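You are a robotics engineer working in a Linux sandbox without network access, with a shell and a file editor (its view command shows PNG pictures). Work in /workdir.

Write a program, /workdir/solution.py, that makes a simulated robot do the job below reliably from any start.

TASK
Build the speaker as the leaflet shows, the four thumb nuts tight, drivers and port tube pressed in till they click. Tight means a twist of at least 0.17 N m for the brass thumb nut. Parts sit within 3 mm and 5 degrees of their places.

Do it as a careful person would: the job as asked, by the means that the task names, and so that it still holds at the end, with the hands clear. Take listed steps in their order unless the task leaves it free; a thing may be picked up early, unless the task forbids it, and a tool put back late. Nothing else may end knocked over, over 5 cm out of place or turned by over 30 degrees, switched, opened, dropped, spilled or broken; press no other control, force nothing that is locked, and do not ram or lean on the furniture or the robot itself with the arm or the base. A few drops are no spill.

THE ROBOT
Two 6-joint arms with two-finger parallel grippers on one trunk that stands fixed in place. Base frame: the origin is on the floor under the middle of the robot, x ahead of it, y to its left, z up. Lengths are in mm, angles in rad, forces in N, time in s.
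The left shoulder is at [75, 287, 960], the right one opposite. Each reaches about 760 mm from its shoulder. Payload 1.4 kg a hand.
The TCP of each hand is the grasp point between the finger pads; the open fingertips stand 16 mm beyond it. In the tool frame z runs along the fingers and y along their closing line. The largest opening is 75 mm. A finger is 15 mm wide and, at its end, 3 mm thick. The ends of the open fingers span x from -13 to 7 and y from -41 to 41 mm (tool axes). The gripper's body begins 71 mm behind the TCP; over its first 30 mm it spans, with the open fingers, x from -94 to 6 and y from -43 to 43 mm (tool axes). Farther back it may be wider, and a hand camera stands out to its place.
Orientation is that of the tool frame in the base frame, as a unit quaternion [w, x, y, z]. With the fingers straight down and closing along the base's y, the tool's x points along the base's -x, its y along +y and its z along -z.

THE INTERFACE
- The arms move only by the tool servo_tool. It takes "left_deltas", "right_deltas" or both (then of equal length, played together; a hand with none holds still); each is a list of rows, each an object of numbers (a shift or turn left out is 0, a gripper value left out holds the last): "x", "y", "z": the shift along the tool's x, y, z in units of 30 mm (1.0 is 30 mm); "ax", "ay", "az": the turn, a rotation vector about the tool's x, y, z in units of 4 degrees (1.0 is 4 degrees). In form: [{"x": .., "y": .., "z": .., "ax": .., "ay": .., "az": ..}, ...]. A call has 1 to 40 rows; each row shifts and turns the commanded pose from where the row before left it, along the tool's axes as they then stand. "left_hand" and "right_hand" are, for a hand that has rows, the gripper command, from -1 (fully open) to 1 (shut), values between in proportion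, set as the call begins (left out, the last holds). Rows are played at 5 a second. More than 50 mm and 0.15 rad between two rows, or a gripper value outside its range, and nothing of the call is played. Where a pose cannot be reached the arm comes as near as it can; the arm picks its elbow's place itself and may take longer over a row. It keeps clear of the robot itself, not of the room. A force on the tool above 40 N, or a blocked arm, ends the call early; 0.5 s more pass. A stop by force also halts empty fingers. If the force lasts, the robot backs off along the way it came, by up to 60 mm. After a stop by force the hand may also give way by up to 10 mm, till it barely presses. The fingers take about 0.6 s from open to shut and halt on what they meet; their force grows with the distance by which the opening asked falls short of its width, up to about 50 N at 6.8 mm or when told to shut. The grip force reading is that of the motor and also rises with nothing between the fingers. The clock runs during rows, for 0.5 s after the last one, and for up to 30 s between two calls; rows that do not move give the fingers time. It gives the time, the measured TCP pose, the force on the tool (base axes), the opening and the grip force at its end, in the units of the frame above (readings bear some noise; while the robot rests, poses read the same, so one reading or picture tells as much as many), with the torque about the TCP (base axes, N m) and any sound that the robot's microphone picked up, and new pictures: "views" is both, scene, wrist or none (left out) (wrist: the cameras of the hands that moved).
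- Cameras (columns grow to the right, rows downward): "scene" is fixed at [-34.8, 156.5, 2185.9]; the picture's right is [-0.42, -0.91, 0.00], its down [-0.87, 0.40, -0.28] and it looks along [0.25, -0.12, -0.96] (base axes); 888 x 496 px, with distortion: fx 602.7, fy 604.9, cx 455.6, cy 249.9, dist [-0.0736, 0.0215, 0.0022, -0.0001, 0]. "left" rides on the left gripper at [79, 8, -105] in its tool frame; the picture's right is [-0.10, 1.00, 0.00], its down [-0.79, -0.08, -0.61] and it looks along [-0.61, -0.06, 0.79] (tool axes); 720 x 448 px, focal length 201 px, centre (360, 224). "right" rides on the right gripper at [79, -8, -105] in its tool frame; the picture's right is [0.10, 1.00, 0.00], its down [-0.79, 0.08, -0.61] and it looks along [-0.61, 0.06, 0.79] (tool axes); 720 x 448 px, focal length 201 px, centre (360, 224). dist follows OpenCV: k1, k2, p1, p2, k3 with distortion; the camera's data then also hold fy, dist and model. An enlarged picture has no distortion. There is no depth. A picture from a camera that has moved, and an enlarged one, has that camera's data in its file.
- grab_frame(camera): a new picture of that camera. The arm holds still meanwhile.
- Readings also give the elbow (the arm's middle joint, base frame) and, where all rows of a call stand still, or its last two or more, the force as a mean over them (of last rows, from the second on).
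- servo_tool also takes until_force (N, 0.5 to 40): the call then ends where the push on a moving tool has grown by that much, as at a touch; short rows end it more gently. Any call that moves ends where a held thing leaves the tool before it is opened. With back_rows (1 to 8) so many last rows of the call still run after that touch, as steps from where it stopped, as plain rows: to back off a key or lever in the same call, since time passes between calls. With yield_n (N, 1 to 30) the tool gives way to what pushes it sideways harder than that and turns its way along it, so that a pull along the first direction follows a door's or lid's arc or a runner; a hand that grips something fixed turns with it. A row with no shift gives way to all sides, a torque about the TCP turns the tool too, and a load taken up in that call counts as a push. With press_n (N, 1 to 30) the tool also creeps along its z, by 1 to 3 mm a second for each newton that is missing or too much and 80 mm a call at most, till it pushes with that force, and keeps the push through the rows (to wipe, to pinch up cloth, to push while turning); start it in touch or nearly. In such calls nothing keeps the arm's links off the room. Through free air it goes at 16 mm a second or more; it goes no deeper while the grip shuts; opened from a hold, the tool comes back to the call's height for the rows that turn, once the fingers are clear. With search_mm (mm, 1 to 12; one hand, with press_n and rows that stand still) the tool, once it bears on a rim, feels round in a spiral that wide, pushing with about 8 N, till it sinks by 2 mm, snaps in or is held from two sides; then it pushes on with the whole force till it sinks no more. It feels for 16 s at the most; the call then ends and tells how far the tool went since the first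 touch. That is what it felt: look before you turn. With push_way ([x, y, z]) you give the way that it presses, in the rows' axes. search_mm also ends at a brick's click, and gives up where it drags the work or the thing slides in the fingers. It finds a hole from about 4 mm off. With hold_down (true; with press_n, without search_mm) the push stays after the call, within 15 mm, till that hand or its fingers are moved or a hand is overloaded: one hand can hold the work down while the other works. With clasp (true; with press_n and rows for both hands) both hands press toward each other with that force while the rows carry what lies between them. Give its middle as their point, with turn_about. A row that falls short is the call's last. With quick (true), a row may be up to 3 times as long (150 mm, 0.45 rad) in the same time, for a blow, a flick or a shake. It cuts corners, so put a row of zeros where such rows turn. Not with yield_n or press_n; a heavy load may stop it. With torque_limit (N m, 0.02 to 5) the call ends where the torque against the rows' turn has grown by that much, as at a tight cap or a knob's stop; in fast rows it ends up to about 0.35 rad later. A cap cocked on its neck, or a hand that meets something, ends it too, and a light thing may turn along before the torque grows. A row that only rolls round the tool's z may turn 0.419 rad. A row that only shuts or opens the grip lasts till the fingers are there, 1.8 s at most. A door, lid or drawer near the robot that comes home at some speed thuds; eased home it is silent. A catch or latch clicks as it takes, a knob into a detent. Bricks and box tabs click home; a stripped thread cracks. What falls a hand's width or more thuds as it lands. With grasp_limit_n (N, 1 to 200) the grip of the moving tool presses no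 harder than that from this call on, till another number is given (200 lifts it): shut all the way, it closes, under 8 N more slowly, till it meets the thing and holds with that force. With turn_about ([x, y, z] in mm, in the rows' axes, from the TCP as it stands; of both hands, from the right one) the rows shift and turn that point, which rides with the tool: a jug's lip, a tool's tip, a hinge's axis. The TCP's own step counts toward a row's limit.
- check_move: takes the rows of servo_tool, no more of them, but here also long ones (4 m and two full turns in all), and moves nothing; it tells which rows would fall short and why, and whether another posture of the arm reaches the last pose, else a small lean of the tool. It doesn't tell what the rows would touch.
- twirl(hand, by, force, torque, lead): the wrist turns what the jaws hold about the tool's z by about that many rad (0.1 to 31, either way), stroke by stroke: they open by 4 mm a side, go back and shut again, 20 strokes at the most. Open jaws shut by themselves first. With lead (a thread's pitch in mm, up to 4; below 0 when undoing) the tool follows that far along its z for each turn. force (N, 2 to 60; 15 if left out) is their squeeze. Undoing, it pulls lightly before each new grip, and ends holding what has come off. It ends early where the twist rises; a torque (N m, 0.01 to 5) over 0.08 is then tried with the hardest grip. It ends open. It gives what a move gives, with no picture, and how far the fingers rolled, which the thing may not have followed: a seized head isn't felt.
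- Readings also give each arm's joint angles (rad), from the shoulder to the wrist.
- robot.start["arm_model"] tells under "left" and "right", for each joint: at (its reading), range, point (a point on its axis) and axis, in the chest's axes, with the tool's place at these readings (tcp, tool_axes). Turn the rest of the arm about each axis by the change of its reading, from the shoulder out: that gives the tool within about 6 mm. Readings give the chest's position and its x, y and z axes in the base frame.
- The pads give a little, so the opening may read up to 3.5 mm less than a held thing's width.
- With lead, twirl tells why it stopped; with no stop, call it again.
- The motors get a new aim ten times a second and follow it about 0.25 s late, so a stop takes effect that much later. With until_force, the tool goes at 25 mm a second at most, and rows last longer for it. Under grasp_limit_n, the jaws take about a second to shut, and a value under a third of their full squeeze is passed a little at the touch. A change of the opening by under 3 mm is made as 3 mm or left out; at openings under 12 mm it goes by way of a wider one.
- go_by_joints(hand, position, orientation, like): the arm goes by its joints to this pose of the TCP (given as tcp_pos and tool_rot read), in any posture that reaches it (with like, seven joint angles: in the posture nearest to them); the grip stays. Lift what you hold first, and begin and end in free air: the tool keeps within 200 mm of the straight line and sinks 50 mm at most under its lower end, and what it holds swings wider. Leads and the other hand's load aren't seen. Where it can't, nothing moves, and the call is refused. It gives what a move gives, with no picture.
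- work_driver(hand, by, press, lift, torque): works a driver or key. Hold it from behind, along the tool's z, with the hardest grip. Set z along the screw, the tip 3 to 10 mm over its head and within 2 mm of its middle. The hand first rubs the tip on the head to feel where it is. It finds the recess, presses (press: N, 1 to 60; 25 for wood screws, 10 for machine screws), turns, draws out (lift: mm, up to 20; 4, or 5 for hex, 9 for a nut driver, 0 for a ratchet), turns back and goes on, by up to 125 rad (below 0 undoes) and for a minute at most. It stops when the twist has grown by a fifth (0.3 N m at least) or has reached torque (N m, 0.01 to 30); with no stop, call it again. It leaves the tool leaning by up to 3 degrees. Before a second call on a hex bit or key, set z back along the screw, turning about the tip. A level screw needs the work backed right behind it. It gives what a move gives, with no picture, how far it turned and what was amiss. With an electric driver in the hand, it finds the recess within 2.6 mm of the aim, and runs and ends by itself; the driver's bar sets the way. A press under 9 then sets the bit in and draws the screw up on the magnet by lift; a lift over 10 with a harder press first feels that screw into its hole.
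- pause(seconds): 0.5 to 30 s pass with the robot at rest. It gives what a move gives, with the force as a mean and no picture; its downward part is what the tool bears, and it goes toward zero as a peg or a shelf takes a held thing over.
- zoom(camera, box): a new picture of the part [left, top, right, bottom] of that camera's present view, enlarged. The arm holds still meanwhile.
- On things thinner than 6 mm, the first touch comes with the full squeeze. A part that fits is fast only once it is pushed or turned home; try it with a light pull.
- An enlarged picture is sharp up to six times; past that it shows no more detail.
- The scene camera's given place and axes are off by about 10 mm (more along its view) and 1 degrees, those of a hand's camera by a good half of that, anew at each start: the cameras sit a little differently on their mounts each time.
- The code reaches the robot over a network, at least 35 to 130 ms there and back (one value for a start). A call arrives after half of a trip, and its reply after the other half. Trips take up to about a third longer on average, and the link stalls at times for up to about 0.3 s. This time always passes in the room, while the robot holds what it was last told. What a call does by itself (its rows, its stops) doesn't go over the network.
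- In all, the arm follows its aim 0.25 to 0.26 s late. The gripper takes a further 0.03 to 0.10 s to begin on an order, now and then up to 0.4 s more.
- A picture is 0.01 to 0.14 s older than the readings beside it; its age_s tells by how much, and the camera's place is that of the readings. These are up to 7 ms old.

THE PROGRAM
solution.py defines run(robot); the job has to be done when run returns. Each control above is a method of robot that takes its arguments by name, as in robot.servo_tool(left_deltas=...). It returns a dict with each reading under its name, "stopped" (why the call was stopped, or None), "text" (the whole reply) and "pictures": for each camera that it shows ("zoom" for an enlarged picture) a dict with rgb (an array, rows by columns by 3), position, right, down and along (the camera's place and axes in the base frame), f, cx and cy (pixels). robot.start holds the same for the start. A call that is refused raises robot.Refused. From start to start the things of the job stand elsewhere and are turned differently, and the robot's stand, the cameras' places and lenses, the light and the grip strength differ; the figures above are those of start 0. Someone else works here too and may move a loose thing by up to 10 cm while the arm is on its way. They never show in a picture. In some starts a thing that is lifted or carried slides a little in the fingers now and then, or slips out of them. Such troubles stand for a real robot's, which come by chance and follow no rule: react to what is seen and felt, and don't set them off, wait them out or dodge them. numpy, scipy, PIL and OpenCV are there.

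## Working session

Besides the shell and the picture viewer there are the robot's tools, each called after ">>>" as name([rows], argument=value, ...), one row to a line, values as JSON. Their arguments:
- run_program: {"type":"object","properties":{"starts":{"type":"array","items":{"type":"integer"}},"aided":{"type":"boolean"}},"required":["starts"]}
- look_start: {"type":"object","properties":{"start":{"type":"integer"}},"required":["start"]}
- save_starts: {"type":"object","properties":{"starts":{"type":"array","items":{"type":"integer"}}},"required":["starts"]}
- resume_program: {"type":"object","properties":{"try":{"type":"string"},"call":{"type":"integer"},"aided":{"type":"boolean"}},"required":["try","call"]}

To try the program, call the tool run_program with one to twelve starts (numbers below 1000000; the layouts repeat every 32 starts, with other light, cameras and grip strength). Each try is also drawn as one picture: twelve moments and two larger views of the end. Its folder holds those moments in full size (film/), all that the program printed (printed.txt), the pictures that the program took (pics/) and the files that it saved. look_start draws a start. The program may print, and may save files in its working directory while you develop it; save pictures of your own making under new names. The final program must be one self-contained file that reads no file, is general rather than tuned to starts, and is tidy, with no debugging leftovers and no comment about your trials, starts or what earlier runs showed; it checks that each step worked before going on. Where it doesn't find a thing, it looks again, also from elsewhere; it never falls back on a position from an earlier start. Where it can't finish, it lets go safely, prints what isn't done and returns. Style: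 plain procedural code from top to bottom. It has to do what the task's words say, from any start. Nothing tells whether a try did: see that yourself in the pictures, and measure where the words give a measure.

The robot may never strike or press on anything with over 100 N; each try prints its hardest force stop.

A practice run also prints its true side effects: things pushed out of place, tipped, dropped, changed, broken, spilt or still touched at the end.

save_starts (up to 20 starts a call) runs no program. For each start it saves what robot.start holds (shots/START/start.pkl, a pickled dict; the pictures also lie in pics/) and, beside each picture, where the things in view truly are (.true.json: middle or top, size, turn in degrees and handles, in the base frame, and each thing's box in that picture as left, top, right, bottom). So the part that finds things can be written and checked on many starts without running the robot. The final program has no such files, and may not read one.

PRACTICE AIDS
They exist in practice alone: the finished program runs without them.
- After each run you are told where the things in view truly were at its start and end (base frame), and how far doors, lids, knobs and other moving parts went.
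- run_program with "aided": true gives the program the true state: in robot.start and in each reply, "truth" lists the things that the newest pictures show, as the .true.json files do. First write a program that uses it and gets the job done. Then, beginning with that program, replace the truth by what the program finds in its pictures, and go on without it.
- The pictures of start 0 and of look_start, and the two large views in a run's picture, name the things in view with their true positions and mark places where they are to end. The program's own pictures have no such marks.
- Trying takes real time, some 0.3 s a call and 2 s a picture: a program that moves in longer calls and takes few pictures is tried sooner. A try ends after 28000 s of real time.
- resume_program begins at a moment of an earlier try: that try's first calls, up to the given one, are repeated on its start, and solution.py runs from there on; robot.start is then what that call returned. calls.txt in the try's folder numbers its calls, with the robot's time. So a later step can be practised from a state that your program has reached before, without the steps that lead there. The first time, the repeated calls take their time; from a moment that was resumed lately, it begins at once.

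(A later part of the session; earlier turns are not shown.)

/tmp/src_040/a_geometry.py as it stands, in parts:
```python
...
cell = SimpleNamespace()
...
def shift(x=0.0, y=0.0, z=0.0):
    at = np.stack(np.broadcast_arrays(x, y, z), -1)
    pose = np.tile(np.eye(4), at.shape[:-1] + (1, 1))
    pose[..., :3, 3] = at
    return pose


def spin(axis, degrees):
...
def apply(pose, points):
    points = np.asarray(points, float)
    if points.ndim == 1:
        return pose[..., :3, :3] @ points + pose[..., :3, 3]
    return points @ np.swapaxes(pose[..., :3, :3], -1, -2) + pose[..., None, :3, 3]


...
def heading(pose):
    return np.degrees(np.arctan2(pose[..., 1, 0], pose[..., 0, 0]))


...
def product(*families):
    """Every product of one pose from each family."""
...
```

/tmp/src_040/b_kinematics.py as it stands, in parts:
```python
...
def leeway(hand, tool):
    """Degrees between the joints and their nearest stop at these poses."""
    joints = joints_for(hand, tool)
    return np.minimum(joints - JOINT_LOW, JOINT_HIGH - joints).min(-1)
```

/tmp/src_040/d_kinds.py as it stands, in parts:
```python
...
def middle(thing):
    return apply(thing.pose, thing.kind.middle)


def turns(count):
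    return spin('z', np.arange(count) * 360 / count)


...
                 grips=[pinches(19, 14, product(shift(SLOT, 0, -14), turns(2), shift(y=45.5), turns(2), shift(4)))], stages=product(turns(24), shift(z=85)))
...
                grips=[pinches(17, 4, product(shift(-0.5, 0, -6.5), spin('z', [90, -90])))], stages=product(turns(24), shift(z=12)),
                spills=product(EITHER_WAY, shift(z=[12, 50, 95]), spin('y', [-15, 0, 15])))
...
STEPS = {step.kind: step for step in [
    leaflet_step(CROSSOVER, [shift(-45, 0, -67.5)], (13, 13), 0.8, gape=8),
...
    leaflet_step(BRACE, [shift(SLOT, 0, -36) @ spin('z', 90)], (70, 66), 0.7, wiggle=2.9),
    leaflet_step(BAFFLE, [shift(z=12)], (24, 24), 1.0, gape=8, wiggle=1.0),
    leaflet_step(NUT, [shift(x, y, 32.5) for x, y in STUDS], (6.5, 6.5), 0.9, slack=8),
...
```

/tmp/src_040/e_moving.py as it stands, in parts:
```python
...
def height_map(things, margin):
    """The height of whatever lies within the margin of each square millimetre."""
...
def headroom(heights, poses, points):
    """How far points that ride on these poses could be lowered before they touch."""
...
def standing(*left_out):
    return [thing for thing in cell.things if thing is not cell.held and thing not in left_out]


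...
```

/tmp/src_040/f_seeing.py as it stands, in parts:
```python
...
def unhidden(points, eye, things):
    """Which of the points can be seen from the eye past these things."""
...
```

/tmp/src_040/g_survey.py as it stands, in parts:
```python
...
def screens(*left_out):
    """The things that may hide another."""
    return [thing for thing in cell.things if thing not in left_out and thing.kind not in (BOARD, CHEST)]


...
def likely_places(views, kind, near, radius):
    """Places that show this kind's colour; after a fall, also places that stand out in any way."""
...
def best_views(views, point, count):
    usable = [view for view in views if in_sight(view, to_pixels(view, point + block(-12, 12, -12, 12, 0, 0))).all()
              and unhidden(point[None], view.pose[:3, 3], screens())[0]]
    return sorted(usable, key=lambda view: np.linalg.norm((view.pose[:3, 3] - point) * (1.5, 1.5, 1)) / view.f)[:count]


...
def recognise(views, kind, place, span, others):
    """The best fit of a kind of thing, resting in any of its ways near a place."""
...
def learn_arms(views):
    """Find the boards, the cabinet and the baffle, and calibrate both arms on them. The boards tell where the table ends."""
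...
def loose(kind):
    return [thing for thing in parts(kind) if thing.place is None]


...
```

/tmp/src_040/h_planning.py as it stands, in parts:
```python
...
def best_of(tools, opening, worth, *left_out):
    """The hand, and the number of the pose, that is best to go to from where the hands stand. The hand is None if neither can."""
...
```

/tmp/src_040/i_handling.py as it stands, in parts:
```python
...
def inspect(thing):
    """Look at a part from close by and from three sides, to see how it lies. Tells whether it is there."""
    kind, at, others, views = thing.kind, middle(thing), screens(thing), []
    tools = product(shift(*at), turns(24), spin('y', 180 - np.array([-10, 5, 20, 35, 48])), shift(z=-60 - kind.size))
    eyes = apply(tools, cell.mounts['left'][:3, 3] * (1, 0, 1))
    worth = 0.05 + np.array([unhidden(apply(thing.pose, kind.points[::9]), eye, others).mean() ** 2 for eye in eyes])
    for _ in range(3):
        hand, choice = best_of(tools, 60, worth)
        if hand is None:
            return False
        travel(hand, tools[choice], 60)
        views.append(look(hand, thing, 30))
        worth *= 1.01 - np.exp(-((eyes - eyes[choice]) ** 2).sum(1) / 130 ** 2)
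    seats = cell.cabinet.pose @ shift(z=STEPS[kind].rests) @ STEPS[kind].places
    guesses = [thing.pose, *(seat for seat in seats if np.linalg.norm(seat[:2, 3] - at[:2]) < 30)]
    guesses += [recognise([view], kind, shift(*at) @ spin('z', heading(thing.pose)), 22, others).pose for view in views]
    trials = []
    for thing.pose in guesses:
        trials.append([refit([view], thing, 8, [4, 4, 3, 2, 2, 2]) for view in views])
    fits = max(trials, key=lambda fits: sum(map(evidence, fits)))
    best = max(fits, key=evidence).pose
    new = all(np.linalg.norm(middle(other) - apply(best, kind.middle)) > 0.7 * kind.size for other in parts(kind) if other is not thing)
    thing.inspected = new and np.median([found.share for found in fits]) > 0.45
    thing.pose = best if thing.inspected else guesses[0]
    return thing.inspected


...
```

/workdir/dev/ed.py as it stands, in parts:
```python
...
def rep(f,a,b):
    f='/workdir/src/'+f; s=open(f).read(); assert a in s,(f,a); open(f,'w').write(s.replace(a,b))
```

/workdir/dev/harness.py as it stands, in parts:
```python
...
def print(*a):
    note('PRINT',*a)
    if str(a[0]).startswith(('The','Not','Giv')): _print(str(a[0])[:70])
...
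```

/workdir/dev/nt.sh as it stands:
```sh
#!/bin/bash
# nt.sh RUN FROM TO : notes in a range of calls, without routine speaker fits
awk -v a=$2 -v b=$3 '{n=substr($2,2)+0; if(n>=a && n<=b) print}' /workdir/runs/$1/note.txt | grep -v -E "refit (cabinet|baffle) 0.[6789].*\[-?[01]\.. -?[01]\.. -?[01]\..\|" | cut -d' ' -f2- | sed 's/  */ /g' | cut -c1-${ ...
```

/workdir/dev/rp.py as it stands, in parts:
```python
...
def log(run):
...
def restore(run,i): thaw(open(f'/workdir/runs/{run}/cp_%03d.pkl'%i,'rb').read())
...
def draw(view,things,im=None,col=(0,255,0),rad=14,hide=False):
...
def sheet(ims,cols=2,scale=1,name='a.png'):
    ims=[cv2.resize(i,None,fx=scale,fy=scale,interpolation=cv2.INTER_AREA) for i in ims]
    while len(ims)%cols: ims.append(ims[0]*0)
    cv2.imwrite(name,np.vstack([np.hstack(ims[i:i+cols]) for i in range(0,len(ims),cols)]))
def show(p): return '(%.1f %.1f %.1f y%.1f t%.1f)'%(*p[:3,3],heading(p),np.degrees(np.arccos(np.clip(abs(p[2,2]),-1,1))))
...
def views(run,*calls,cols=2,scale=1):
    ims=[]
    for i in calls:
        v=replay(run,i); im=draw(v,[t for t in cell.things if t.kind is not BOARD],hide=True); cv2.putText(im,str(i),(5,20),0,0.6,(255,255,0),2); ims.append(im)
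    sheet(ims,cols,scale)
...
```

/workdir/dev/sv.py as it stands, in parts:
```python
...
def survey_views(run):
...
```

```bash
cd /workdir && cat src/d_kinds.py src/f_seeing.py
```

```text
# ---------------------------------------------------------------- the things of the job

def define(name, solids, edges, spills=np.zeros((0, 4, 4)), floor=None, **more):
    """A kind of thing, in its own frame.

    edges(eye, up)  the edge points to look for, by shade
    colour          the shade by which it stands out from afar, and at what height
    rests, spills   the ways in which it lies at first, and after a fall
    stages          the ways in which it can be set down
    floor           the half sizes and the height of a surface on which other things may lie
    """
    points = skin(solids, 7.0)
    centre = (points.min(0) + points.max(0)) / 2
    size = np.linalg.norm(points - centre, axis=1).max()
    return Record(name=name, solids=solids, planes=planes_of(solids), edges=edges, points=points, middle=centre, size=size,
                  spills=spills, floor=floor, **more)


def middle(thing):
    return apply(thing.pose, thing.kind.middle)


def turns(count):
    return spin('z', np.arange(count) * 360 / count)


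def resting(solids, *ways, axis='y', sector=360):
    """Poses on a plane at height 0. A way of resting is a tilt about the axis, and the number of headings to try in the sector."""
    poses = [np.zeros((0, 4, 4))]
    for tilt, headings in ways:
        tipped = apply(spin(axis, tilt), np.vstack(solids))
        centre = (tipped.min(0) + tipped.max(0)) / 2
        poses.append(product(spin('z', np.arange(headings) * sector / headings), shift(-centre[0], -centre[1], -tipped[:, 2].min()), spin(axis, tilt)))
    return np.vstack(poses)


def pinches(span, depth, lines, leans=np.arange(-21, 43, 7)):
    """Grips that close to a span along the y of each line, with the fingertips that deep past it."""
    return span, product(lines, spin('y', 180 - leans), shift(z=depth - 16))


def mirrored(solid, *signs):
    return [solid * (x, y, 1) for x, y in signs]


ENDS, SIDES, CORNERS = [(1, 1), (-1, 1)], [(1, 1), (1, -1)], [(1, 1), (-1, -1), (1, -1), (-1, 1)]
EITHER_WAY = spin('z', [0, -5, 5, 180, 175, 185])
UNIQUE, BOX, ROUND, ALL_ROUND = turns(1), product(turns(2), spin('x', [0, 180])), turns(24), np.arange(-180, 180, 7.5)
BOARD_TOP, RIM = TABLE + 8, TABLE + 85

# A parts board has its origin on its green surface.
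BOARD_RIM = mirrored(block(-160, 160, 134, 140, -8, 4), *SIDES) + mirrored(block(154, 160, -140, 140, -8, 4), *ENDS)


def board_edges(eye, up):
    inner = np.vstack([rectangle(154, 134, z, 5.0) for z in (0, 4)])
    faces_eye = np.cross(inner[:, 3:], eye - inner[:, :3])[:, 2] > 0
    return [('green', inner[faces_eye == (inner[:, 2] == 0)]), ('wood', outline(block(-160, 160, -140, 140, -8, 4), eye, 5.0))]


BOARD = define('parts board', BOARD_RIM + [block(-160, 160, -140, 140, -8, 0)], board_edges, symmetry=UNIQUE, floor=(160, 140, 0))

# The cabinet has its origin in the middle of its rim; x runs from the terminals to the port.
STUDS, STUD_TOP = [(124 * x, 40 * y) for x, y in CORNERS], 24.0
SLOT = -2.0
RIBS = [block(x - 1.4, x + 1.4, -29, 29, -70, -60) for x in (-112, -76, 32, 68)]
SLOT_POSTS = [post + (SLOT, 0, 0) for post in mirrored(block(5.25, 11.2, 36, 43, -70, -4), *CORNERS)]
RED_TERMINAL = block(-156, -140, 5, 19, -58, -44)
CABINET_SOLIDS = (mirrored(block(-140, 140, 43, 55, -85, 0), *SIDES) + mirrored(block(128, 140, -55, 55, -85, 0), *ENDS)
                  + mirrored(block(114, 128, 30, 43, -70, 0), *CORNERS) + SLOT_POSTS + RIBS + mirrored(RED_TERMINAL, *SIDES)
                  + [block(x - 3, x + 3, y - 3, y + 3, 0, STUD_TOP) for x, y in STUDS] + [block(-140, 140, -55, 55, -85, -70)])


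def cabinet_edges(eye, up):
    half = [(114, -43), (114, -30), (128, -30), (128, 30), (114, 30), (114, 43)]
    inner = loop([(x * side, y * side, 0) for side in (1, -1) for x, y in half], 4.0)
    faces_eye = np.cross(inner[:, 3:], eye - inner[:, :3])[:, 2] > 8
    light = [inner[faces_eye & (np.abs(inner[:, 0] - SLOT) > 14)] - (0, 0, 69.5, 0, 0, 0)]
    for x in (rib[:, 0].mean() for rib in RIBS):
        side = np.sign(eye[0] - x)
        if abs(eye[0] - x) > 35:
            face = loop([(x + 1.35 * side, y * side, z) for y, z in ((-28, -60.3), (28, -60.3), (28, -69.5), (-28, -69.5))])
            light.append(face[face[:, 5] == 0])
    tops = np.vstack([rectangle(2.95, 3.5, 0, 2.0) + (*post[:, :2].mean(0), -4, 0, 0, 0) for post in SLOT_POSTS])
    light.append(tops[np.abs(tops[:, 1]) < 42.5])
    return [('wood', rectangle(140, 55, 0, 4.0)), ('wood', flip(inner)), ('light', np.vstack(light)), ('red', outline(RED_TERMINAL, eye, 3.0))]


CABINET = define('cabinet', CABINET_SOLIDS, cabinet_edges, colour=('wood', 81), rests=product(EITHER_WAY, shift(z=85)), symmetry=UNIQUE, floor=(136, 51, -70),
                 grips=[pinches(19, 14, product(shift(SLOT, 0, -14), turns(2), shift(y=45.5), turns(2), shift(4)))], stages=product(turns(24), shift(z=85)))

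# The crossover has its origin on top of its plate.
CROSSOVER_SOLIDS = [drum(11.9, 0, 25.8), block(-27, 27, -26, 26, -2, 0), drum(5.25, 0, 15, -17.8, 17.1), block(12, 24, -23.2, -15.4, 0, 8)]


def crossover_edges(eye, up):
    holes = np.vstack([flip(ring(2.6, 0, 19 * side, 18 * side, 12)) for side in (1, -1)])
    return [('orange', joint_outline(CROSSOVER, eye)), ('orange', holes), ('lemon', outline(CROSSOVER_SOLIDS[2], eye)),
            ('white', outline(CROSSOVER_SOLIDS[3][1::2], eye))]


CROSSOVER = define('crossover', CROSSOVER_SOLIDS, crossover_edges, colour=('orange', 24), rests=product(turns(24), shift(z=6)), symmetry=UNIQUE,
                   grips=[pinches(24, 4, product(shift(z=17), turns(2), spin('z', np.arange(-90, 11, 10))))], stages=product(turns(12), shift(z=6)),
                   spills=product(turns(24), shift(z=12), np.vstack([spin(axis, [-20, 20]) for axis in 'xy'])))

PAD_SOLID = rounded(15, 27, 20, 4)


def pad_edges(eye, up):
    axis = np.argmax(np.abs(up))
    top = PAD_SOLID[PAD_SOLID[:, axis] * np.sign(up[axis]) > PAD_SOLID[:, axis].max() - 1.8]
    return [('grey', outline(PAD_SOLID, eye)), ('light', outline(top, eye, 3.0))]


PAD = define('damping pad', [PAD_SOLID], pad_edges, colour=('light', 36), rests=resting([PAD_SOLID], (0, 12), sector=180), symmetry=BOX,
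             spills=np.vstack([resting([PAD_SOLID], (90, 12), axis=axis, sector=180) for axis in 'xy'] + [resting([PAD_SOLID], (28, 24), (55, 24))]),
             stages=np.vstack([resting([PAD_SOLID], (0, 6), sector=180)] + [resting([PAD_SOLID], (18, 8), (90, 5), axis=axis) for axis in 'xy']),
             grips=[pinches(30, 4, product(shift(0, [-14, 0, 14], 15), spin('z', 90))), pinches(54, 4, shift(z=16)),
                    pinches(54, -2, UNIQUE, ALL_ROUND), pinches(30, -8, spin('z', 90), np.arange(37.5, 143, 7.5)),
                    pinches(40, 4, product(shift(10), spin('y', 90), spin('z', 90)))])

BRACE_SOLID = rounded(42, 4.5, 34, 1.2)


def brace_edges(eye, up):
    side = np.sign(eye[1])
    window = ring(20, 4.5) @ np.kron(np.eye(2), spin('x', -90 * side)[:3, :3]).T
    ends = [edges[np.abs(edges[:, 4]) > 0.9] for edges in (outline(BRACE_SOLID, eye, 0.5), rectangle(41.65, 3.5, 33.65, 0.5))]
    return [('timber', np.vstack([outline(BRACE_SOLID, eye, 3.0), *ends, flip(window) if abs(eye[1]) > 25 else window[:0]]))]


def window_pinches(span, turn, out, leans):
    """Grips for a brace that lies flat, with one finger in its window."""
    line = spin('y', turn) @ shift(out) @ spin('x', -90) @ spin('z', 90)
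    return span, np.vstack([pinches(span, 3.5 - lean / 10, product(line, turns(2), shift(3 - lean / 5.5)), np.array([lean]))[1] for lean in leans])


BRACE_HOLDER = shift(-30, 85) @ spin('z', 90)
BRACE = define('window brace', [BRACE_SOLID], brace_edges, colour=('wood', 64), rests=resting([BRACE_SOLID], (0, 12), sector=180), symmetry=BOX,
               spills=product(turns(24)[:12], shift(z=[5, 22]), np.vstack([UNIQUE, *(spin(axis, [-38, -18, 18, 38]) for axis in 'xy')]), spin('x', 90)),
               stages=resting([BRACE_SOLID], (0, 9), (90, 6), axis='x', sector=180),
               grips=[pinches(9, 7, shift(3, 0, 26)), window_pinches(24, 0, 30, (0, 20, 40, 45, 50)), window_pinches(16, 90, 26, (0, 20))])

# The baffle has its origin on its white top face.
WOOFER_HOLES, TWEETER_HOLE, PORT_HOLE = (-82.0, 32.0), -25.0, 92.4
BAFFLE_SOLID = rounded(140, 55, 6, 2.5) - (0, 0, 6)
BAFFLE_HOLES = np.vstack([ring(24.4, 0, x) for x in WOOFER_HOLES] + [ring(16.5, 0, TWEETER_HOLE, 0, 36), ring(15.4, 0, PORT_HOLE, 0, 36)]
                         + [ring(3.3, 0, x, y, 12) for x, y in STUDS])


def baffle_edges(eye, up):
    return [('white', rectangle(139.2, 54.2, -0.3, 4.0)), ('white', flip(BAFFLE_HOLES))]


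BAFFLE = define('baffle', [BAFFLE_SOLID], baffle_edges, colour=('white', 22), rests=product(EITHER_WAY, shift(z=26)), symmetry=UNIQUE, floor=(140, 55, 0),
                grips=[pinches(17, 4, product(shift(-0.5, 0, -6.5), spin('z', [90, -90])))], stages=product(turns(24), shift(z=12)),
                spills=product(EITHER_WAY, shift(z=[12, 50, 95]), spin('y', [-15, 0, 15])))

# The round parts have their origin in the middle of their top face.
NUT_SOLIDS = [lathe((11.2, 0), (11.95, -0.75), (11.95, -9.2), (11.2, -10)), drum(7, -15, -10)]
WOOFER_SOLIDS = [lathe((28, 0), (29, -1), (29, -9)), lathe((23.5, -9), (23.5, -14), (16, -30)), lathe((17, -30), (17, -40), (16, -41))]
TWEETER_SOLIDS = [lathe((20.3, 0), (21, -0.7), (21, -8.8)), drum(15.5, -27, -9)]
TUBE_SOLIDS = [lathe((17.9, 0), (18.9, -1), (18.9, -9.1)), lathe((14.25, -9), (14.25, -52.7), (12.9, -54))]


def nut_edges(eye, up):
    return [('brass', joint_outline(NUT, eye, 1.5)), ('light', np.vstack([flip(ring(3.3, 0, count=16)), ring(3.3, -15, count=16)]))]


def woofer_edges(eye, up):
    cone = ring(19.2, -2.5)
    cone[:, :3] += (eye - cone[:, :3]) * 2.5 / max(eye[2] + 2.5, 20)
    inner = ('yellow', cone) if eye[2] > 20 else ('dark', flip(ring(23.5, -9.6)))
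    return [('dark', outline(WOOFER_SOLIDS[0], eye)), ('dark', outline(WOOFER_SOLIDS[2], eye)), inner]


def tweeter_edges(eye, up):
    magnet = outline(TWEETER_SOLIDS[1], eye, 1.5)
    return [('dark', outline(TWEETER_SOLIDS[0], eye, 1.5)), ('metal', magnet if up[2] < 0.7 else magnet[:0])]


def tube_edges(eye, up):
    return [('red', joint_outline(TUBE, eye, 1.5))]


def round_kind(name, solids, edges, colour, depth, foot, rests, lying):
    """A round part is held by its widest ring, that far below its top face; upside down, by its foot (a width and a depth)."""
    leans = np.arange(-135, 136, 7.5)
    grips = [pinches(2 * solids[0][:, 0].max(), 4, shift(z=-depth), leans), pinches(foot[0], 4, shift(z=-foot[1]), 180 + leans[11:-11])]
    return define(name, solids, edges, colour=colour, symmetry=ROUND, grips=grips, rests=resting(solids, (0, 1), *rests),
                  spills=resting(solids, (180, 1), (155, 8), (lying, 16), (lying - 22, 12), (20, 8)), stages=resting(solids, (0, 1), (lying, 12), (105, 8), (180, 1)))


NUT = round_kind('thumb nut', NUT_SOLIDS, nut_edges, ('yellow', 11), 5, (23.9, 8.5), [(32, 8), (90, 12), (180, 1)], 90)
NUT.stages = np.vstack([NUT.stages, resting(NUT_SOLIDS, (20, 8))])
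WOOFER = round_kind('woofer', WOOFER_SOLIDS, woofer_edges, ('yellow', 37), 3, (34, 36), [], 69)
TWEETER = round_kind('tweeter', TWEETER_SOLIDS, tweeter_edges, ('dark', 23), 3, (31, 21), [], 72)
TUBE = round_kind('port tube', TUBE_SOLIDS, tube_edges, ('red', 22), 4, (28.5, 46), [(85, 24), (180, 1)], 85)
for short, length in ((NUT, 15), (TUBE, 54)):
    short.grips.append(pinches(length, 4, shift(z=-length / 2) @ spin('x', [90, -90]), np.zeros(1)))

# What stands round the job: the robot's chest, and the leaflet, whose origin is in the middle of its foot.
CHEST = define('chest', [block(60, 165, -430, 430, TABLE, 900)], None)
SHEET = apply(spin('y', 27), block(0, 2, -210, 210, 0, 297))
LEAFLET = define('leaflet', [block(x, 150, -212, 212, 0, 2 * x + 20) for x in range(0, 130, 10)], lambda eye, up: [('white', outline(SHEET, eye, 6.0))])
LEAFLET.planes = planes_of([SHEET])


def leaflet_step(kind, places, engages, within, rests=0.0, gape=10.0, force=200, slack=4.0, wiggle=0.0):
    """A step of the leaflet. The places are in the cabinet's frame. On its way down the part engages between two heights over its
    place, lined up within so many mm and wiggled by so many degrees. It is let go at the height where it rests, the jaws parting
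    by the gape, and must then be seen within the slack."""
    return Record(kind=kind, places=places, engages=engages, within=within, rests=rests, gape=gape, force=force, slack=slack, wiggle=wiggle)


STEPS = {step.kind: step for step in [
    leaflet_step(CROSSOVER, [shift(-45, 0, -67.5)], (13, 13), 0.8, gape=8),
    leaflet_step(PAD, [shift(x, 0, -49.4) for x in (-94, 50)], (9.5, 9.5), 1.0, rests=3.5, gape=4, force=8, slack=2.0),
    leaflet_step(BRACE, [shift(SLOT, 0, -36) @ spin('z', 90)], (70, 66), 0.7, wiggle=2.9),
    leaflet_step(BAFFLE, [shift(z=12)], (24, 24), 1.0, gape=8, wiggle=1.0),
    leaflet_step(NUT, [shift(x, y, 32.5) for x, y in STUDS], (6.5, 6.5), 0.9, slack=8),
    leaflet_step(WOOFER, [shift(x, 0, 21) for x in WOOFER_HOLES], (32, 8), 1.3, rests=3, gape=8, slack=9),
    leaflet_step(TWEETER, [shift(TWEETER_HOLE, 0, 21)], (18, 16), 1.0, rests=3, gape=8, slack=8),
    leaflet_step(TUBE, [shift(PORT_HOLE, 0, 21)], (45, 42), 1.2, rests=3, gape=8, slack=9)]}


# ---------------------------------------------------------------- pictures and edge fitting
# A shade mixes the logarithms of red, green and blue, in one or more ways. Going along an edge, it is higher on the left.

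SHADES = {'light': [(0.33, 0.34, 0.33)], 'dark': [(-0.33, -0.34, -0.33)], 'white': [(0, 0.3, 0.7)], 'wood': [(1.5, 0, -1.0)],
          'green': [(-1.0, 1.5, -0.5)], 'orange': [(1.2, -0.7, -0.5)], 'red': [(1.2, -2.1, 0.9)], 'lemon': [(-0.3, 1.0, -0.7)],
          'yellow': [(0.3, 0.4, -0.7)], 'brass': [(0.3, 0.4, -0.7), (0.1, 0.1, 0.1)], 'metal': [(0.25, 0.25, 0.25), (-0.25, -0.25, -0.25)],
          'grey': [(0.1, -1.0, 1.0), (0.2, 0.2, 0.2), (-0.2, -0.2, -0.2)], 'timber': [(1.2, 0, -1.2), (0.25, 0.25, 0.25), (-0.25, -0.25, -0.25)]}
PICTURE = np.array([720, 448])


def to_pixels(view, points):
    local = apply(inv(view.pose), points)
    return local[..., :2] / np.maximum(local[..., 2:], 1.0) * view.f + view.centre


def camera_of(picture):
    return frame(picture['position'], np.c_[picture['right'], picture['down'], picture['along']])


def take_view(camera, box):
    picture = call('zoom', camera=camera, box=[float(side) for side in box])['pictures']['zoom']
    colours = np.float32(picture['rgb']) + 12
    return Record(pose=camera_of(picture), f=picture['f'], centre=np.array([picture['cx'], picture['cy']]), log=np.log(colours),
                  smooth=cv2.GaussianBlur(colours, (0, 0), 0.9), free=np.ones(colours.shape[:2], 'uint8'))


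def locate_view(view):
    """Give a hand's view its true pose, and mask what the hand hides."""
    flaws = cell.flaws[view.hand]
    view.pose = true_mount(view.hand, flaws)
    hidden = np.zeros(PICTURE[::-1], 'uint8')
    for solid in fingers(view.opening) + [block(-96, 10, -52, 52, -85, -59)]:
        cv2.fillConvexPoly(hidden, cv2.convexHull(to_pixels(view, solid).astype('int32')), 1)
    view.free = 1 - cv2.dilate(hidden, np.ones((2 * int(2.5 + view.f / 250) + 1,) * 2))
    view.pose = true_camera(view.hand, flaws, view.told)


@lru_cache(20)
def shade(view, name, blur=1):
    return np.atleast_3d(cv2.GaussianBlur(view.log @ np.float32(SHADES[name]).T, (0, 0), blur))


def lookup(image, pixels):
    x, y = (np.clip(pixels[..., k], 0, image.shape[1 - k] - 1).astype('int32') for k in (0, 1))
    return image[y, x]


def in_sight(view, pixels):
    return ((pixels > 3) & (pixels + 3 < view.free.shape[::-1])).all(-1) & (lookup(view.free, pixels) > 0)


def unhidden(points, eye, things):
    """Which of the points can be seen from the eye past these things."""
    seen = np.ones(len(points), bool)
    for thing in things:
        enter, leave = crossings(apply(inv(thing.pose), points), apply(inv(thing.pose), eye), thing.kind.planes, 0.5)
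        seen &= (np.maximum(enter, 0) > np.minimum(leave, 1)).all(1)
    return seen


def visible_edges(view, kind, pose, screens):
    """A thing's edge points that this view should show, by shade, in the thing's frame."""
    eye = view.pose[:3, 3]
    groups = kind.edges(apply(inv(pose), eye), pose[2, :3])
    points = apply(pose, np.vstack([edges[:, :3] for _, edges in groups]))
    seen = in_sight(view, to_pixels(view, points))
    ray = apply(pose, kind.middle) - eye
    near = [thing for thing in screens
            if np.linalg.norm(np.cross(unit(ray), middle(thing) - eye)) < kind.size + thing.kind.size]
    seen[seen] = unhidden(points[seen], eye, near + [SimpleNamespace(kind=kind, pose=pose)])
    ends = np.cumsum([len(edges) for _, edges in groups])
    return [(name, edges[keep]) for (name, edges), keep in zip(groups, np.split(seen, ends)) if keep.any()]


def edge_pixels(view, pose, edges):
    points = apply(pose, edges[:, :3])
    pixels = to_pixels(view, points)
    along = unit(to_pixels(view, points + 0.2 * edges[:, 3:] @ pose[:3, :3].T) - pixels)
    return points, pixels, np.c_[-along[:, 1], along[:, 0]]


def match_edges(view, pose, groups, reach):
    """Rows of: the edge point, the pixel at which its edge was found, the edge's normal, and its strength."""
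    steps = np.arange(-reach - 1.5, reach + 1.6, 0.5)
    found = [np.zeros((0, 8))]
    for name, edges in groups:
        _, pixels, normals = edge_pixels(view, pose, edges)
        across = pixels[:, None] + steps[:, None] * normals[:, None]
        colours = cv2.remap(view.smooth, np.float32(across - 0.5), None, cv2.INTER_LINEAR, borderMode=cv2.BORDER_REPLICATE)
        profile = colours / colours.mean(1, keepdims=True) @ np.transpose(SHADES[name])
        drop = (profile[:, :-4] - profile[:, 4:]).max(-1) * in_sight(view, across[:, 2:-2])
        appeal = np.minimum(drop, 0.15 + 0.2 * drop) * np.exp(-0.5 * (steps[2:-2] / reach) ** 2)
        best = np.argmax(appeal[:, 1:-1], 1) + 1
        before, peak, after = (drop[np.arange(len(best)), best + k] for k in (-1, 0, 1))
        offset = steps[best + 2] + 0.5 * np.clip(0.5 * (before - after) / np.minimum(before - 2 * peak + after, -1e-9), -1, 1)
        found.append(np.c_[edges[:, :3], pixels + offset[:, None] * normals, normals, np.clip(peak / 0.08, 0, 1)])
    return np.vstack(found)


def fit(views, kind, start, prior, spread, screens=(), reaches=(8, 5, 3, 2), axes=np.eye(3)):
    """Bring a thing's edges onto those in the pictures. The spread (mm, degrees, along the axes) holds the pose near the prior."""
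    pose, root = start, np.kron(np.eye(2), axes) / np.r_[spread[:3], np.radians(spread[3:])]
    firm = root @ root.T
    grains = [max(1.0, 0.3 * view.f / np.linalg.norm(start[:3, 3] - view.pose[:3, 3])) for view in views]
    for turn, reach in enumerate(reaches):
        if turn in (0, len(reaches) - 2):
            groups = [visible_edges(view, kind, pose, screens) for view in views]
        matches = [match_edges(view, pose, group, reach * grain) for view, group, grain in zip(views, groups, grains)]
        strength = np.concatenate([found[:, 7] for found in matches])
        for _ in range(4):
            misses, slopes = [], []
            for view, found, grain in zip(views, matches, grains):
                points, normals = apply(pose, found[:, :3]), found[:, 5:7]
                local = apply(inv(view.pose), points)
                pull = np.c_[normals, -(normals * local[:, :2]).sum(1) / local[:, 2]] * view.f / local[:, 2:] @ view.pose[:3, :3].T
                misses.append(((found[:, 3:5] - to_pixels(view, points)) * normals).sum(1) / grain)
                slopes.append(np.c_[pull, np.cross(points - pose[:3, 3], pull)] / grain)
            miss, slope = np.concatenate(misses), np.vstack(slopes)
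            weight = strength / (1 + (miss / (0.3 * reach)) ** 2) ** 2 / 2
            info = slope.T * weight @ slope
            pose = nudge(pose, np.linalg.solve(info + firm, slope.T * weight @ miss + firm @ twist_between(pose, prior)))
    good = strength * np.exp(-(miss / 1.2) ** 4)
    return SimpleNamespace(pose=pose, info=info, shown=len(good), count=good.sum(), share=good.sum() / (len(good) + 12))


def search(views, kind, guesses, span, screens=(), keep=3):
    """Shift each guess over the table's plane; return the poses whose edges agree best with the pictures."""
    grid = np.mgrid[-1:1:21j, -1:1:21j, 0:1].reshape(3, -1).T * span
    ranked = []
    for pose in guesses:
        score, count = np.zeros(len(grid)), 8
        for view in views:
            blur = int(np.clip(round(span / 14 * view.f / np.linalg.norm(pose[:3, 3] - view.pose[:3, 3])), 1, 9))
            for name, edges in visible_edges(view, kind, pose, screens):
                points, _, normals = edge_pixels(view, pose, edges[::2 + len(edges) // 40])
                pixels = to_pixels(view, points + grid[:, None])
                inner, outer = pixels - blur * normals, pixels + blur * normals
                drop = (lookup(shade(view, name, blur), inner) - lookup(shade(view, name, blur), outer)).max(-1)
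                score += (np.clip(drop, -0.2, 0.2) * in_sight(view, inner) * in_sight(view, outer)).sum(1)
                count += len(points)
        ranked.append((score.max() / count, shift(*grid[score.argmax()]) @ pose))
    return [pose for _, pose in sorted(ranked, key=lambda entry: -entry[0])[:keep]]
```

```bash
cd /workdir && dev/nt.sh 041_start153 338 356 200; dev/nt.sh 041_start153 470 486 200; cd dev && cat > t1.py <<'E'
from rp import *
views('041_start153',342,344,346,350,352,354,cols=3,scale=0.75)
E
python3 t1.py
```

```text
#338 refit thumb nut 0.62 n55 [1.3 0.2 0.1|0.0 -0.0 0.0]
#338 refit thumb nut 0.83 n73 [0.4 -2.0 2.5|1.3 1.1 0.2]
#338 CHECKPOINT fill thumb nut real 586 cpu 44
#340 INSPECT thumb nut (720.0 -276.2 746.1 y0.0 t0.0)
#346 refit thumb nut 0.00 n0 [0.0 0.0 0.0|0.0 0.0 0.0]
#346 refit thumb nut 0.36 n30 [0.0 -3.9 0.4|1.1 -0.7 -0.4]
#346 refit thumb nut 0.10 n5 [1.1 -1.7 2.1|-0.1 -0.0 -0.0]
#346 refit thumb nut 0.34 n27 [-0.8 -5.0 0.2|-0.1 1.5 0.0]
#346 inspected False (720.0 -276.2 746.1 y8.9 t7.0) up 0.99 TRUE ['719 -288 747 y18 t0', '709 -174 747 y24 t0', '444 -118 850 y8 t0', '369 132 850 y-62 t0']
#346 FORGET thumb nut (720.9 -276.3 753.5 y8.9 t7.0)
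#346 CHECKPOINT fill thumb nut real 603 cpu 47
#348 CHANGED thumb nut [] TRUE ['719 -288 747 y18 t0', '709 -174 747 y24 t0', '444 -118 850 y8 t0', '369 132 850 y-62 t0'] cab ['407 15 794 y-91 t0'] (399.2 22.0 794.5 y0.0 t0.0)
#348 INSPECT thumb nut (720.0 -276.2 747.5 y0.0 t0.0)
#354 refit thumb nut 0.02 n0 [-0.1 0.2 -0.1|0.0 0.0 -0.0]
#354 refit thumb nut 0.38 n31 [0.1 -4.0 0.8|0.3 -1.9 -0.1]
#354 refit thumb nut 0.13 n8 [1.1 -1.6 2.9|-0.1 -0.1 -0.0]
#354 refit thumb nut 0.36 n30 [-0.2 -4.9 0.1|0.6 -1.2 -0.2]
#354 inspected False (720.0 -276.2 747.5 y8.9 t0.0) up 1.00 TRUE ['719 -288 747 y18 t0', '709 -174 747 y24 t0', '444 -118 850 y8 t0', '369 132 850 y-62 t0']
#354 LOOK ROUND right 30
#470 taken F [-0.2 0.2 -0.5] T [ 0.04 -0.02 -0.01] w 22.8 g 56.7 
#470 SET DOWN (418.2 -271.9 764.5 y90.0 t20.0)
#472 refit thumb nut 0.82 n58 [0.2 1.1 -1.4|-0.8 0.2 -0.1]
#474 let go F [-2.2 0.3 1.9] T [ 0. -0.05 -0.03] w 22.8 g 57.2 
#478 CHECKPOINT fill thumb nut real 987 cpu 162
#480 CHANGED thumb nut ['(406.0 -272.0 755.5 y0.0 t0.0)'] TRUE ['719 -288 747 y18 t0', '420 -283 755 y96 t0', '444 -118 850 y8 t0', '369 132 850 y-62 t0'] cab ['407 15 794 y-91 t0'] (399.2 22.0 794.5 
#480 INSPECT thumb nut (406.0 -272.0 755.5 y0.0 t0.0)
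#486 refit thumb nut 0.65 n34 [5.0 -5.1 1.2|0.1 -0.3 -0.1]
#486 refit thumb nut 0.65 n34 [-2.8 -1.4 -1.4|0.9 0.1 -0.0]
#486 refit thumb nut 0.75 n40 [-2.2 0.6 -2.3|-0.6 -0.5 -0.0]
#486 refit thumb nut 0.75 n39 [0.2 0.0 -0.1|0.0 -0.0 -0.0]
#486 inspected False (406.0 -272.0 755.5 y0.0 t0.0) up 1.00 TRUE ['719 -288 747 y18 t0', '420 -283 755 y96 t0', '444 -118 850 y8 t0', '369 132 850 y-62 t0']
#486 INSPECT thumb nut (720.0 -276.2 747.5 y0.0 t0.0)
```

View /workdir/dev/a.png

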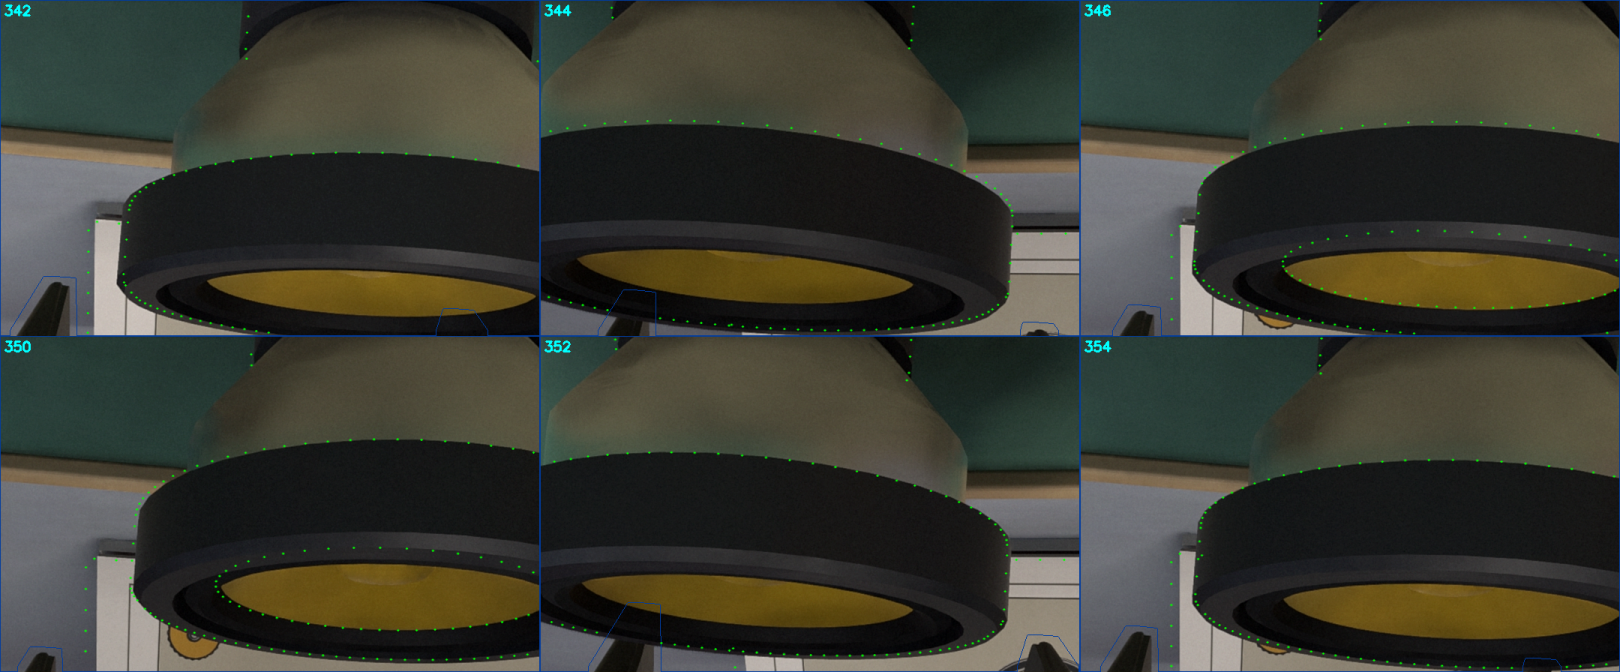

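```bash
cd /workdir/dev && cat > t1.py <<'E'
from ed import *
rep('i_handling.py',"""    tools = product(shift(*at), turns(24), spin('y', 180 - np.array([-10, 5, 20, 35, 48])), shift(z=-60 - kind.size))
    eyes = apply(tools, cell.mounts['left'][:3, 3] * (1, 0, 1))
    worth = 0.05 + np.array([unhidden(apply(thing.pose, kind.points[::9]), eye, others).mean() ** 2 for eye in eyes])
""","""    tools = product(shift(*at), shift(z=[0, 90]), turns(24), spin('y', 180 - np.array([-10, 5, 20, 35, 48])), shift(z=-60 - kind.size))
    eyes = apply(tools, cell.mounts['left'][:3, 3] * (1, 0, 1))
    worth = 0.001 + np.array([unhidden(apply(thing.pose, kind.points[::9]), eye, others).mean() ** 2 for eye in eyes])
    worth /= np.linalg.norm(eyes - at, axis=1) ** 3
""")
rep('i_handling.py',"spin('z', heading(thing.pose)), 22, others)","spin('z', heading(thing.pose)), max(22, kind.size / 2), others)")
E
python3 t1.py; cd ..; dev/build.sh dev/x0.py; cd dev; cat > t2.py <<'E'
from rp import *
import time
for run,cp in (('041_start153',338),):
    restore(run,cp)
    for thing in [t for k in STEPS for t in loose(k)]:
        t0=time.time()
        kind, at, others = thing.kind, middle(thing), screens(thing)
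        tools = product(shift(*at), shift(z=[0, 90]), turns(24), spin('y', 180 - np.array([-10, 5, 20, 35, 48])), shift(z=-60 - kind.size))
        eyes = apply(tools, cell.mounts['left'][:3, 3] * (1, 0, 1))
        un=np.array([unhidden(apply(thing.pose, kind.points[::9]), eye, others).mean() for eye in eyes])
        worth = 0.001 + un**2
        worth /= np.linalg.norm(eyes - at, axis=1) ** 3
        print(kind.name,at)
        for _ in range(3):
            hand, choice = best_of(tools, 60, worth)
            print('  ',hand,choice//120,show(tools[choice]),'eye',eyes[choice],'un %.2f'%un[choice],'d %.0f'%np.linalg.norm(eyes[choice]-at),'%.1f'%leeway(hand,tools[choice]))
            worth *= 1.01 - np.exp(-((eyes - eyes[choice]) ** 2).sum(1) / 130 ** 2)
        print(time.time()-t0)
E
python3 t2.py
```

```text
thumb nut [ 703.81 -159.99  744.86]
   right 0 (656.4 -187.4 794.2 y-150.0 t48.0) eye [ 543.4  -252.6   805.63] un 1.00 d 195 30.9
   right 0 (650.9 -145.8 794.2 y165.0 t48.0) eye [ 524.89 -112.04  805.63] un 1.00 d 195 23.9
   right 1 (656.4 -187.4 884.2 y-150.0 t48.0) eye [ 543.4  -252.6   895.63] un 1.00 d 239 24.3
0.4611477851867676
thumb nut [ 720.02 -276.25  746.1 ]
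   right 1 (667.1 -290.4 885.4 y-165.0 t48.0) eye [ 541.1  -324.19  896.88] un 1.00 d 239 25.9
   right 1 (667.1 -262.1 885.4 y165.0 t48.0) eye [ 541.1  -228.31  896.88] un 1.00 d 239 23.8
   right 1 (672.6 -303.6 885.4 y-150.0 t48.0) eye [ 559.61 -368.86  896.88] un 1.00 d 239 14.1
0.44482922554016113
woofer [ 574.28 -410.67  767.87]
   right 0 (541.8 -410.7 857.1 y180.0 t20.0) eye [ 432.   -410.67  928.43] un 1.00 d 215 26.8
   right 0 (535.8 -449.2 845.6 y-135.0 t35.0) eye [ 447.71 -537.23  886.14] un 1.00 d 215 28.6
   right 0 (547.0 -363.5 845.6 y120.0 t35.0) eye [ 484.78 -255.67  886.14] un 1.00 d 215 38.9
0.6747899055480957
woofer [ 634.16 -268.81  766.15]
   right 0 (587.0 -296.0 843.9 y-150.0 t35.0) eye [ 479.16 -358.3   884.42] un 1.00 d 215 37.0
   right 0 (587.0 -241.6 843.9 y150.0 t35.0) eye [ 479.16 -179.32  884.42] un 1.00 d 215 32.9
   right 0 (598.9 -329.9 829.7 y-120.0 t48.0) eye [ 533.66 -442.88  841.13] un 1.00 d 215 20.2
0.5123279094696045
tweeter [ 483.28 -299.39  760.65]
   right 0 (479.6 -305.8 845.0 y-120.0 t5.0) eye [ 435.79 -381.64  942.32] un 1.00 d 205 30.5
   right 0 (462.8 -278.9 840.2 y135.0 t20.0) eye [ 385.16 -201.27  911.55] un 1.00 d 205 49.7
   right 0 (438.8 -343.9 817.3 y-135.0 t48.0) eye [ 346.55 -436.12  828.74] un 1.00 d 205 43.7
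0.506589412689209
port tube [ 513.7  -423.27  765.32]
   right 0 (491.4 -445.6 852.0 y-135.0 t20.0) eye [ 413.76 -523.21  923.29] un 1.00 d 212 33.9
   right 0 (497.9 -396.0 852.0 y120.0 t20.0) eye [ 443.03 -300.87  923.29] un 1.00 d 212 40.8
   right 0 (513.7 -407.3 856.1 y-90.0 t10.0) eye [ 513.7  -466.68  972.8 ] un 1.00 d 212 23.7
0.5324037075042725
```

```bash
cd /workdir/dev && cat > t1.py <<'E'
from ed import *
rep('i_handling.py',"np.median([found.share for found in fits]) > 0.45","np.median([found.share for found in fits]) > (0.62 if kind is BAFFLE else 0.45)")
E
python3 t1.py; cd ..; dev/build.sh dev/x0.py; cd dev; cat > t2.py <<'E'
from rp import *
from sv import survey_views
V=survey_views('041_start157')
truth=log('041_start157')[0][0]['r'].get('truth')
for t in truth: print(t['name'],t['centre'],t['yaw'])
try: learn_arms(V)
except Exception as e: print(e)
for t in cell.things: print(t.kind.name,show(t.pose))
ims=[draw(v,cell.things[1:]) for v in V]
sheet(ims,3,0.7)
E
python3 t2.py
```

```text
speaker cabinet [470.0, 117.0, 794.0] 86.0
crossover [357.0, 308.0, 766.0] 92.0
window brace [357.0, 529.0, 782.0] -91.0
damping pad [271.0, 538.0, 768.0] 135.0
damping pad [273.0, 339.0, 768.0] 0.0
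speaker baffle [474.0, 443.0, 768.0] -91.0
woofer [338.0, -18.0, 760.0] 136.0
woofer [414.0, -314.0, 768.0] -74.0
tweeter [359.0, -157.0, 761.0] 136.0
port tube [506.0, -180.0, 765.0] 151.0
brass thumb nut [480.0, -51.0, 751.0] 178.0
brass thumb nut [419.0, -128.0, 755.0] -122.0
brass thumb nut [252.0, -188.0, 755.0] 152.0
brass thumb nut [330.0, -319.0, 755.0] -79.0
driver parts board [395.0, -212.0, 746.0] -90.0
cabinet parts board [386.0, 444.0, 753.0] -91.0
the cabinet was not found
chest (0.0 0.0 0.0 y0.0 t0.0)
parts board (414.0 439.1 748.0 y-3.4 t0.0)
parts board (391.0 -227.4 748.0 y-2.8 t0.0)
```

View /workdir/dev/a.png

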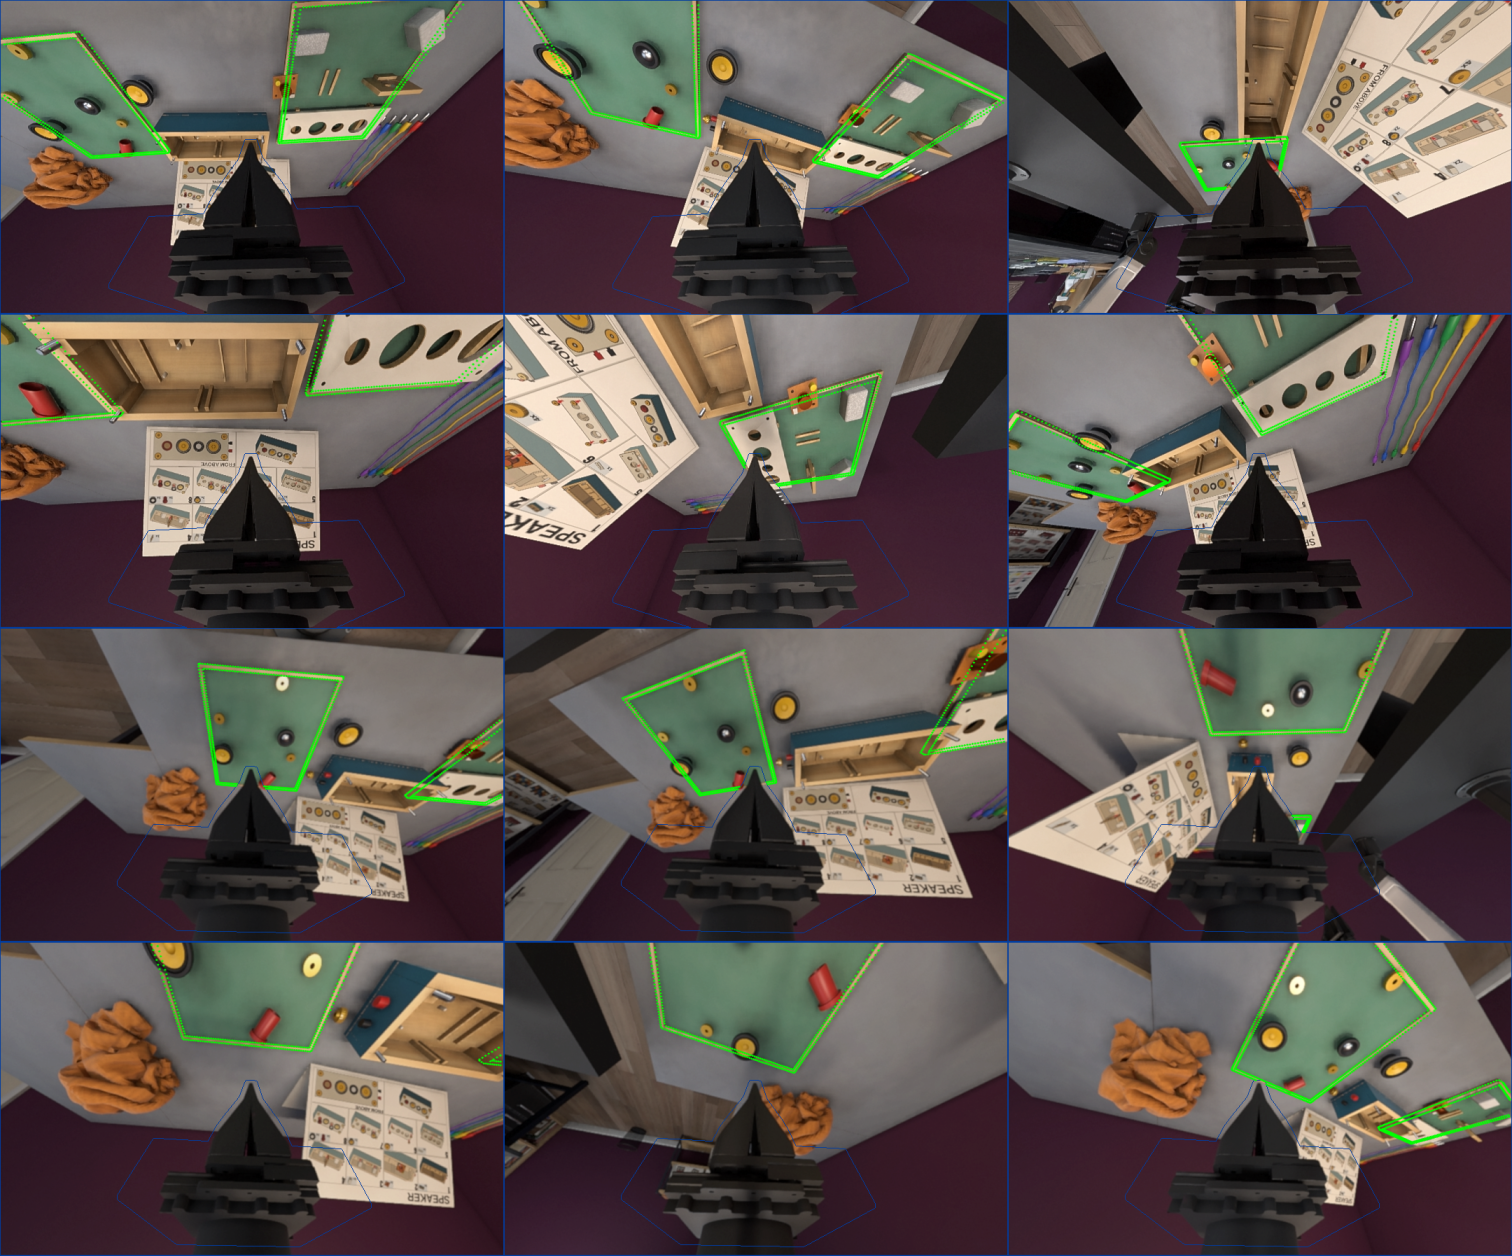

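```bash
cd /workdir/dev; cat > t2.py <<'E'
from rp import *
from sv import survey_views
import sys
for run in sys.argv[1:]:
    V=survey_views(run)
    real=lib.find
    def f(views,kind,near,radius):
        if kind is CABINET:
            heights=height_map(standing(),0)
            for place in likely_places(views,kind,near,radius)[:4]:
                close=best_views(views,place[:3,3],3)
                found=close and recognise(close,kind,place,24,screens())
                print(run,show(place),len(close),found and ('%.2f'%found.share,show(found.pose),np.median(headroom(heights, shift(*apply(found.pose, kind.points).T), np.zeros((1, 3))))))
        return real(views,kind,near,radius)
    lib.find=f
    try: learn_arms(V); print('ok',show(cell.cabinet.pose))
    except Exception as e: print(e)
    lib.find=real
E
python3 t2.py 041_start157 040_start125 041_start153 041_start136
```

```text
041_start157 (490.0 112.0 821.0 y82.5 t0.0) 3 ('0.57', '(486.4 106.1 820.3 y82.3 t0.8)', np.float32(27.015076))
the cabinet was not found
040_start125 (490.0 112.0 821.0 y82.5 t0.0) 3 ('0.56', '(486.3 105.3 824.1 y82.2 t1.4)', np.float32(31.085999))
040_start125 (334.0 200.0 821.0 y90.0 t0.0) 3 ('0.14', '(338.3 177.5 826.9 y-89.8 t1.7)', np.float32(31.74646))
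the cabinet was not found
041_start153 (490.0 -8.0 821.0 y82.5 t0.0) 3 ('0.79', '(487.6 -16.0 823.8 y-94.4 t0.3)', np.float32(30.828003))
041_start153 (702.0 -192.0 821.0 y52.5 t0.0) 3 ('0.16', '(721.6 -180.0 819.2 y-132.2 t1.1)', np.float32(22.365479))
ok (485.8 -14.7 825.0 y-94.8 t0.0)
041_start136 (474.0 96.0 821.0 y7.5 t0.0) 3 ('0.70', '(465.1 94.3 822.8 y-172.1 t0.7)', np.float32(30.061523))
041_start136 (502.0 324.0 829.0 y90.0 t0.0) 3 ('0.17', '(498.3 321.4 837.6 y-85.3 t1.1)', np.float32(37.709717))
ok (466.3 91.1 825.0 y-172.7 t0.0)
```

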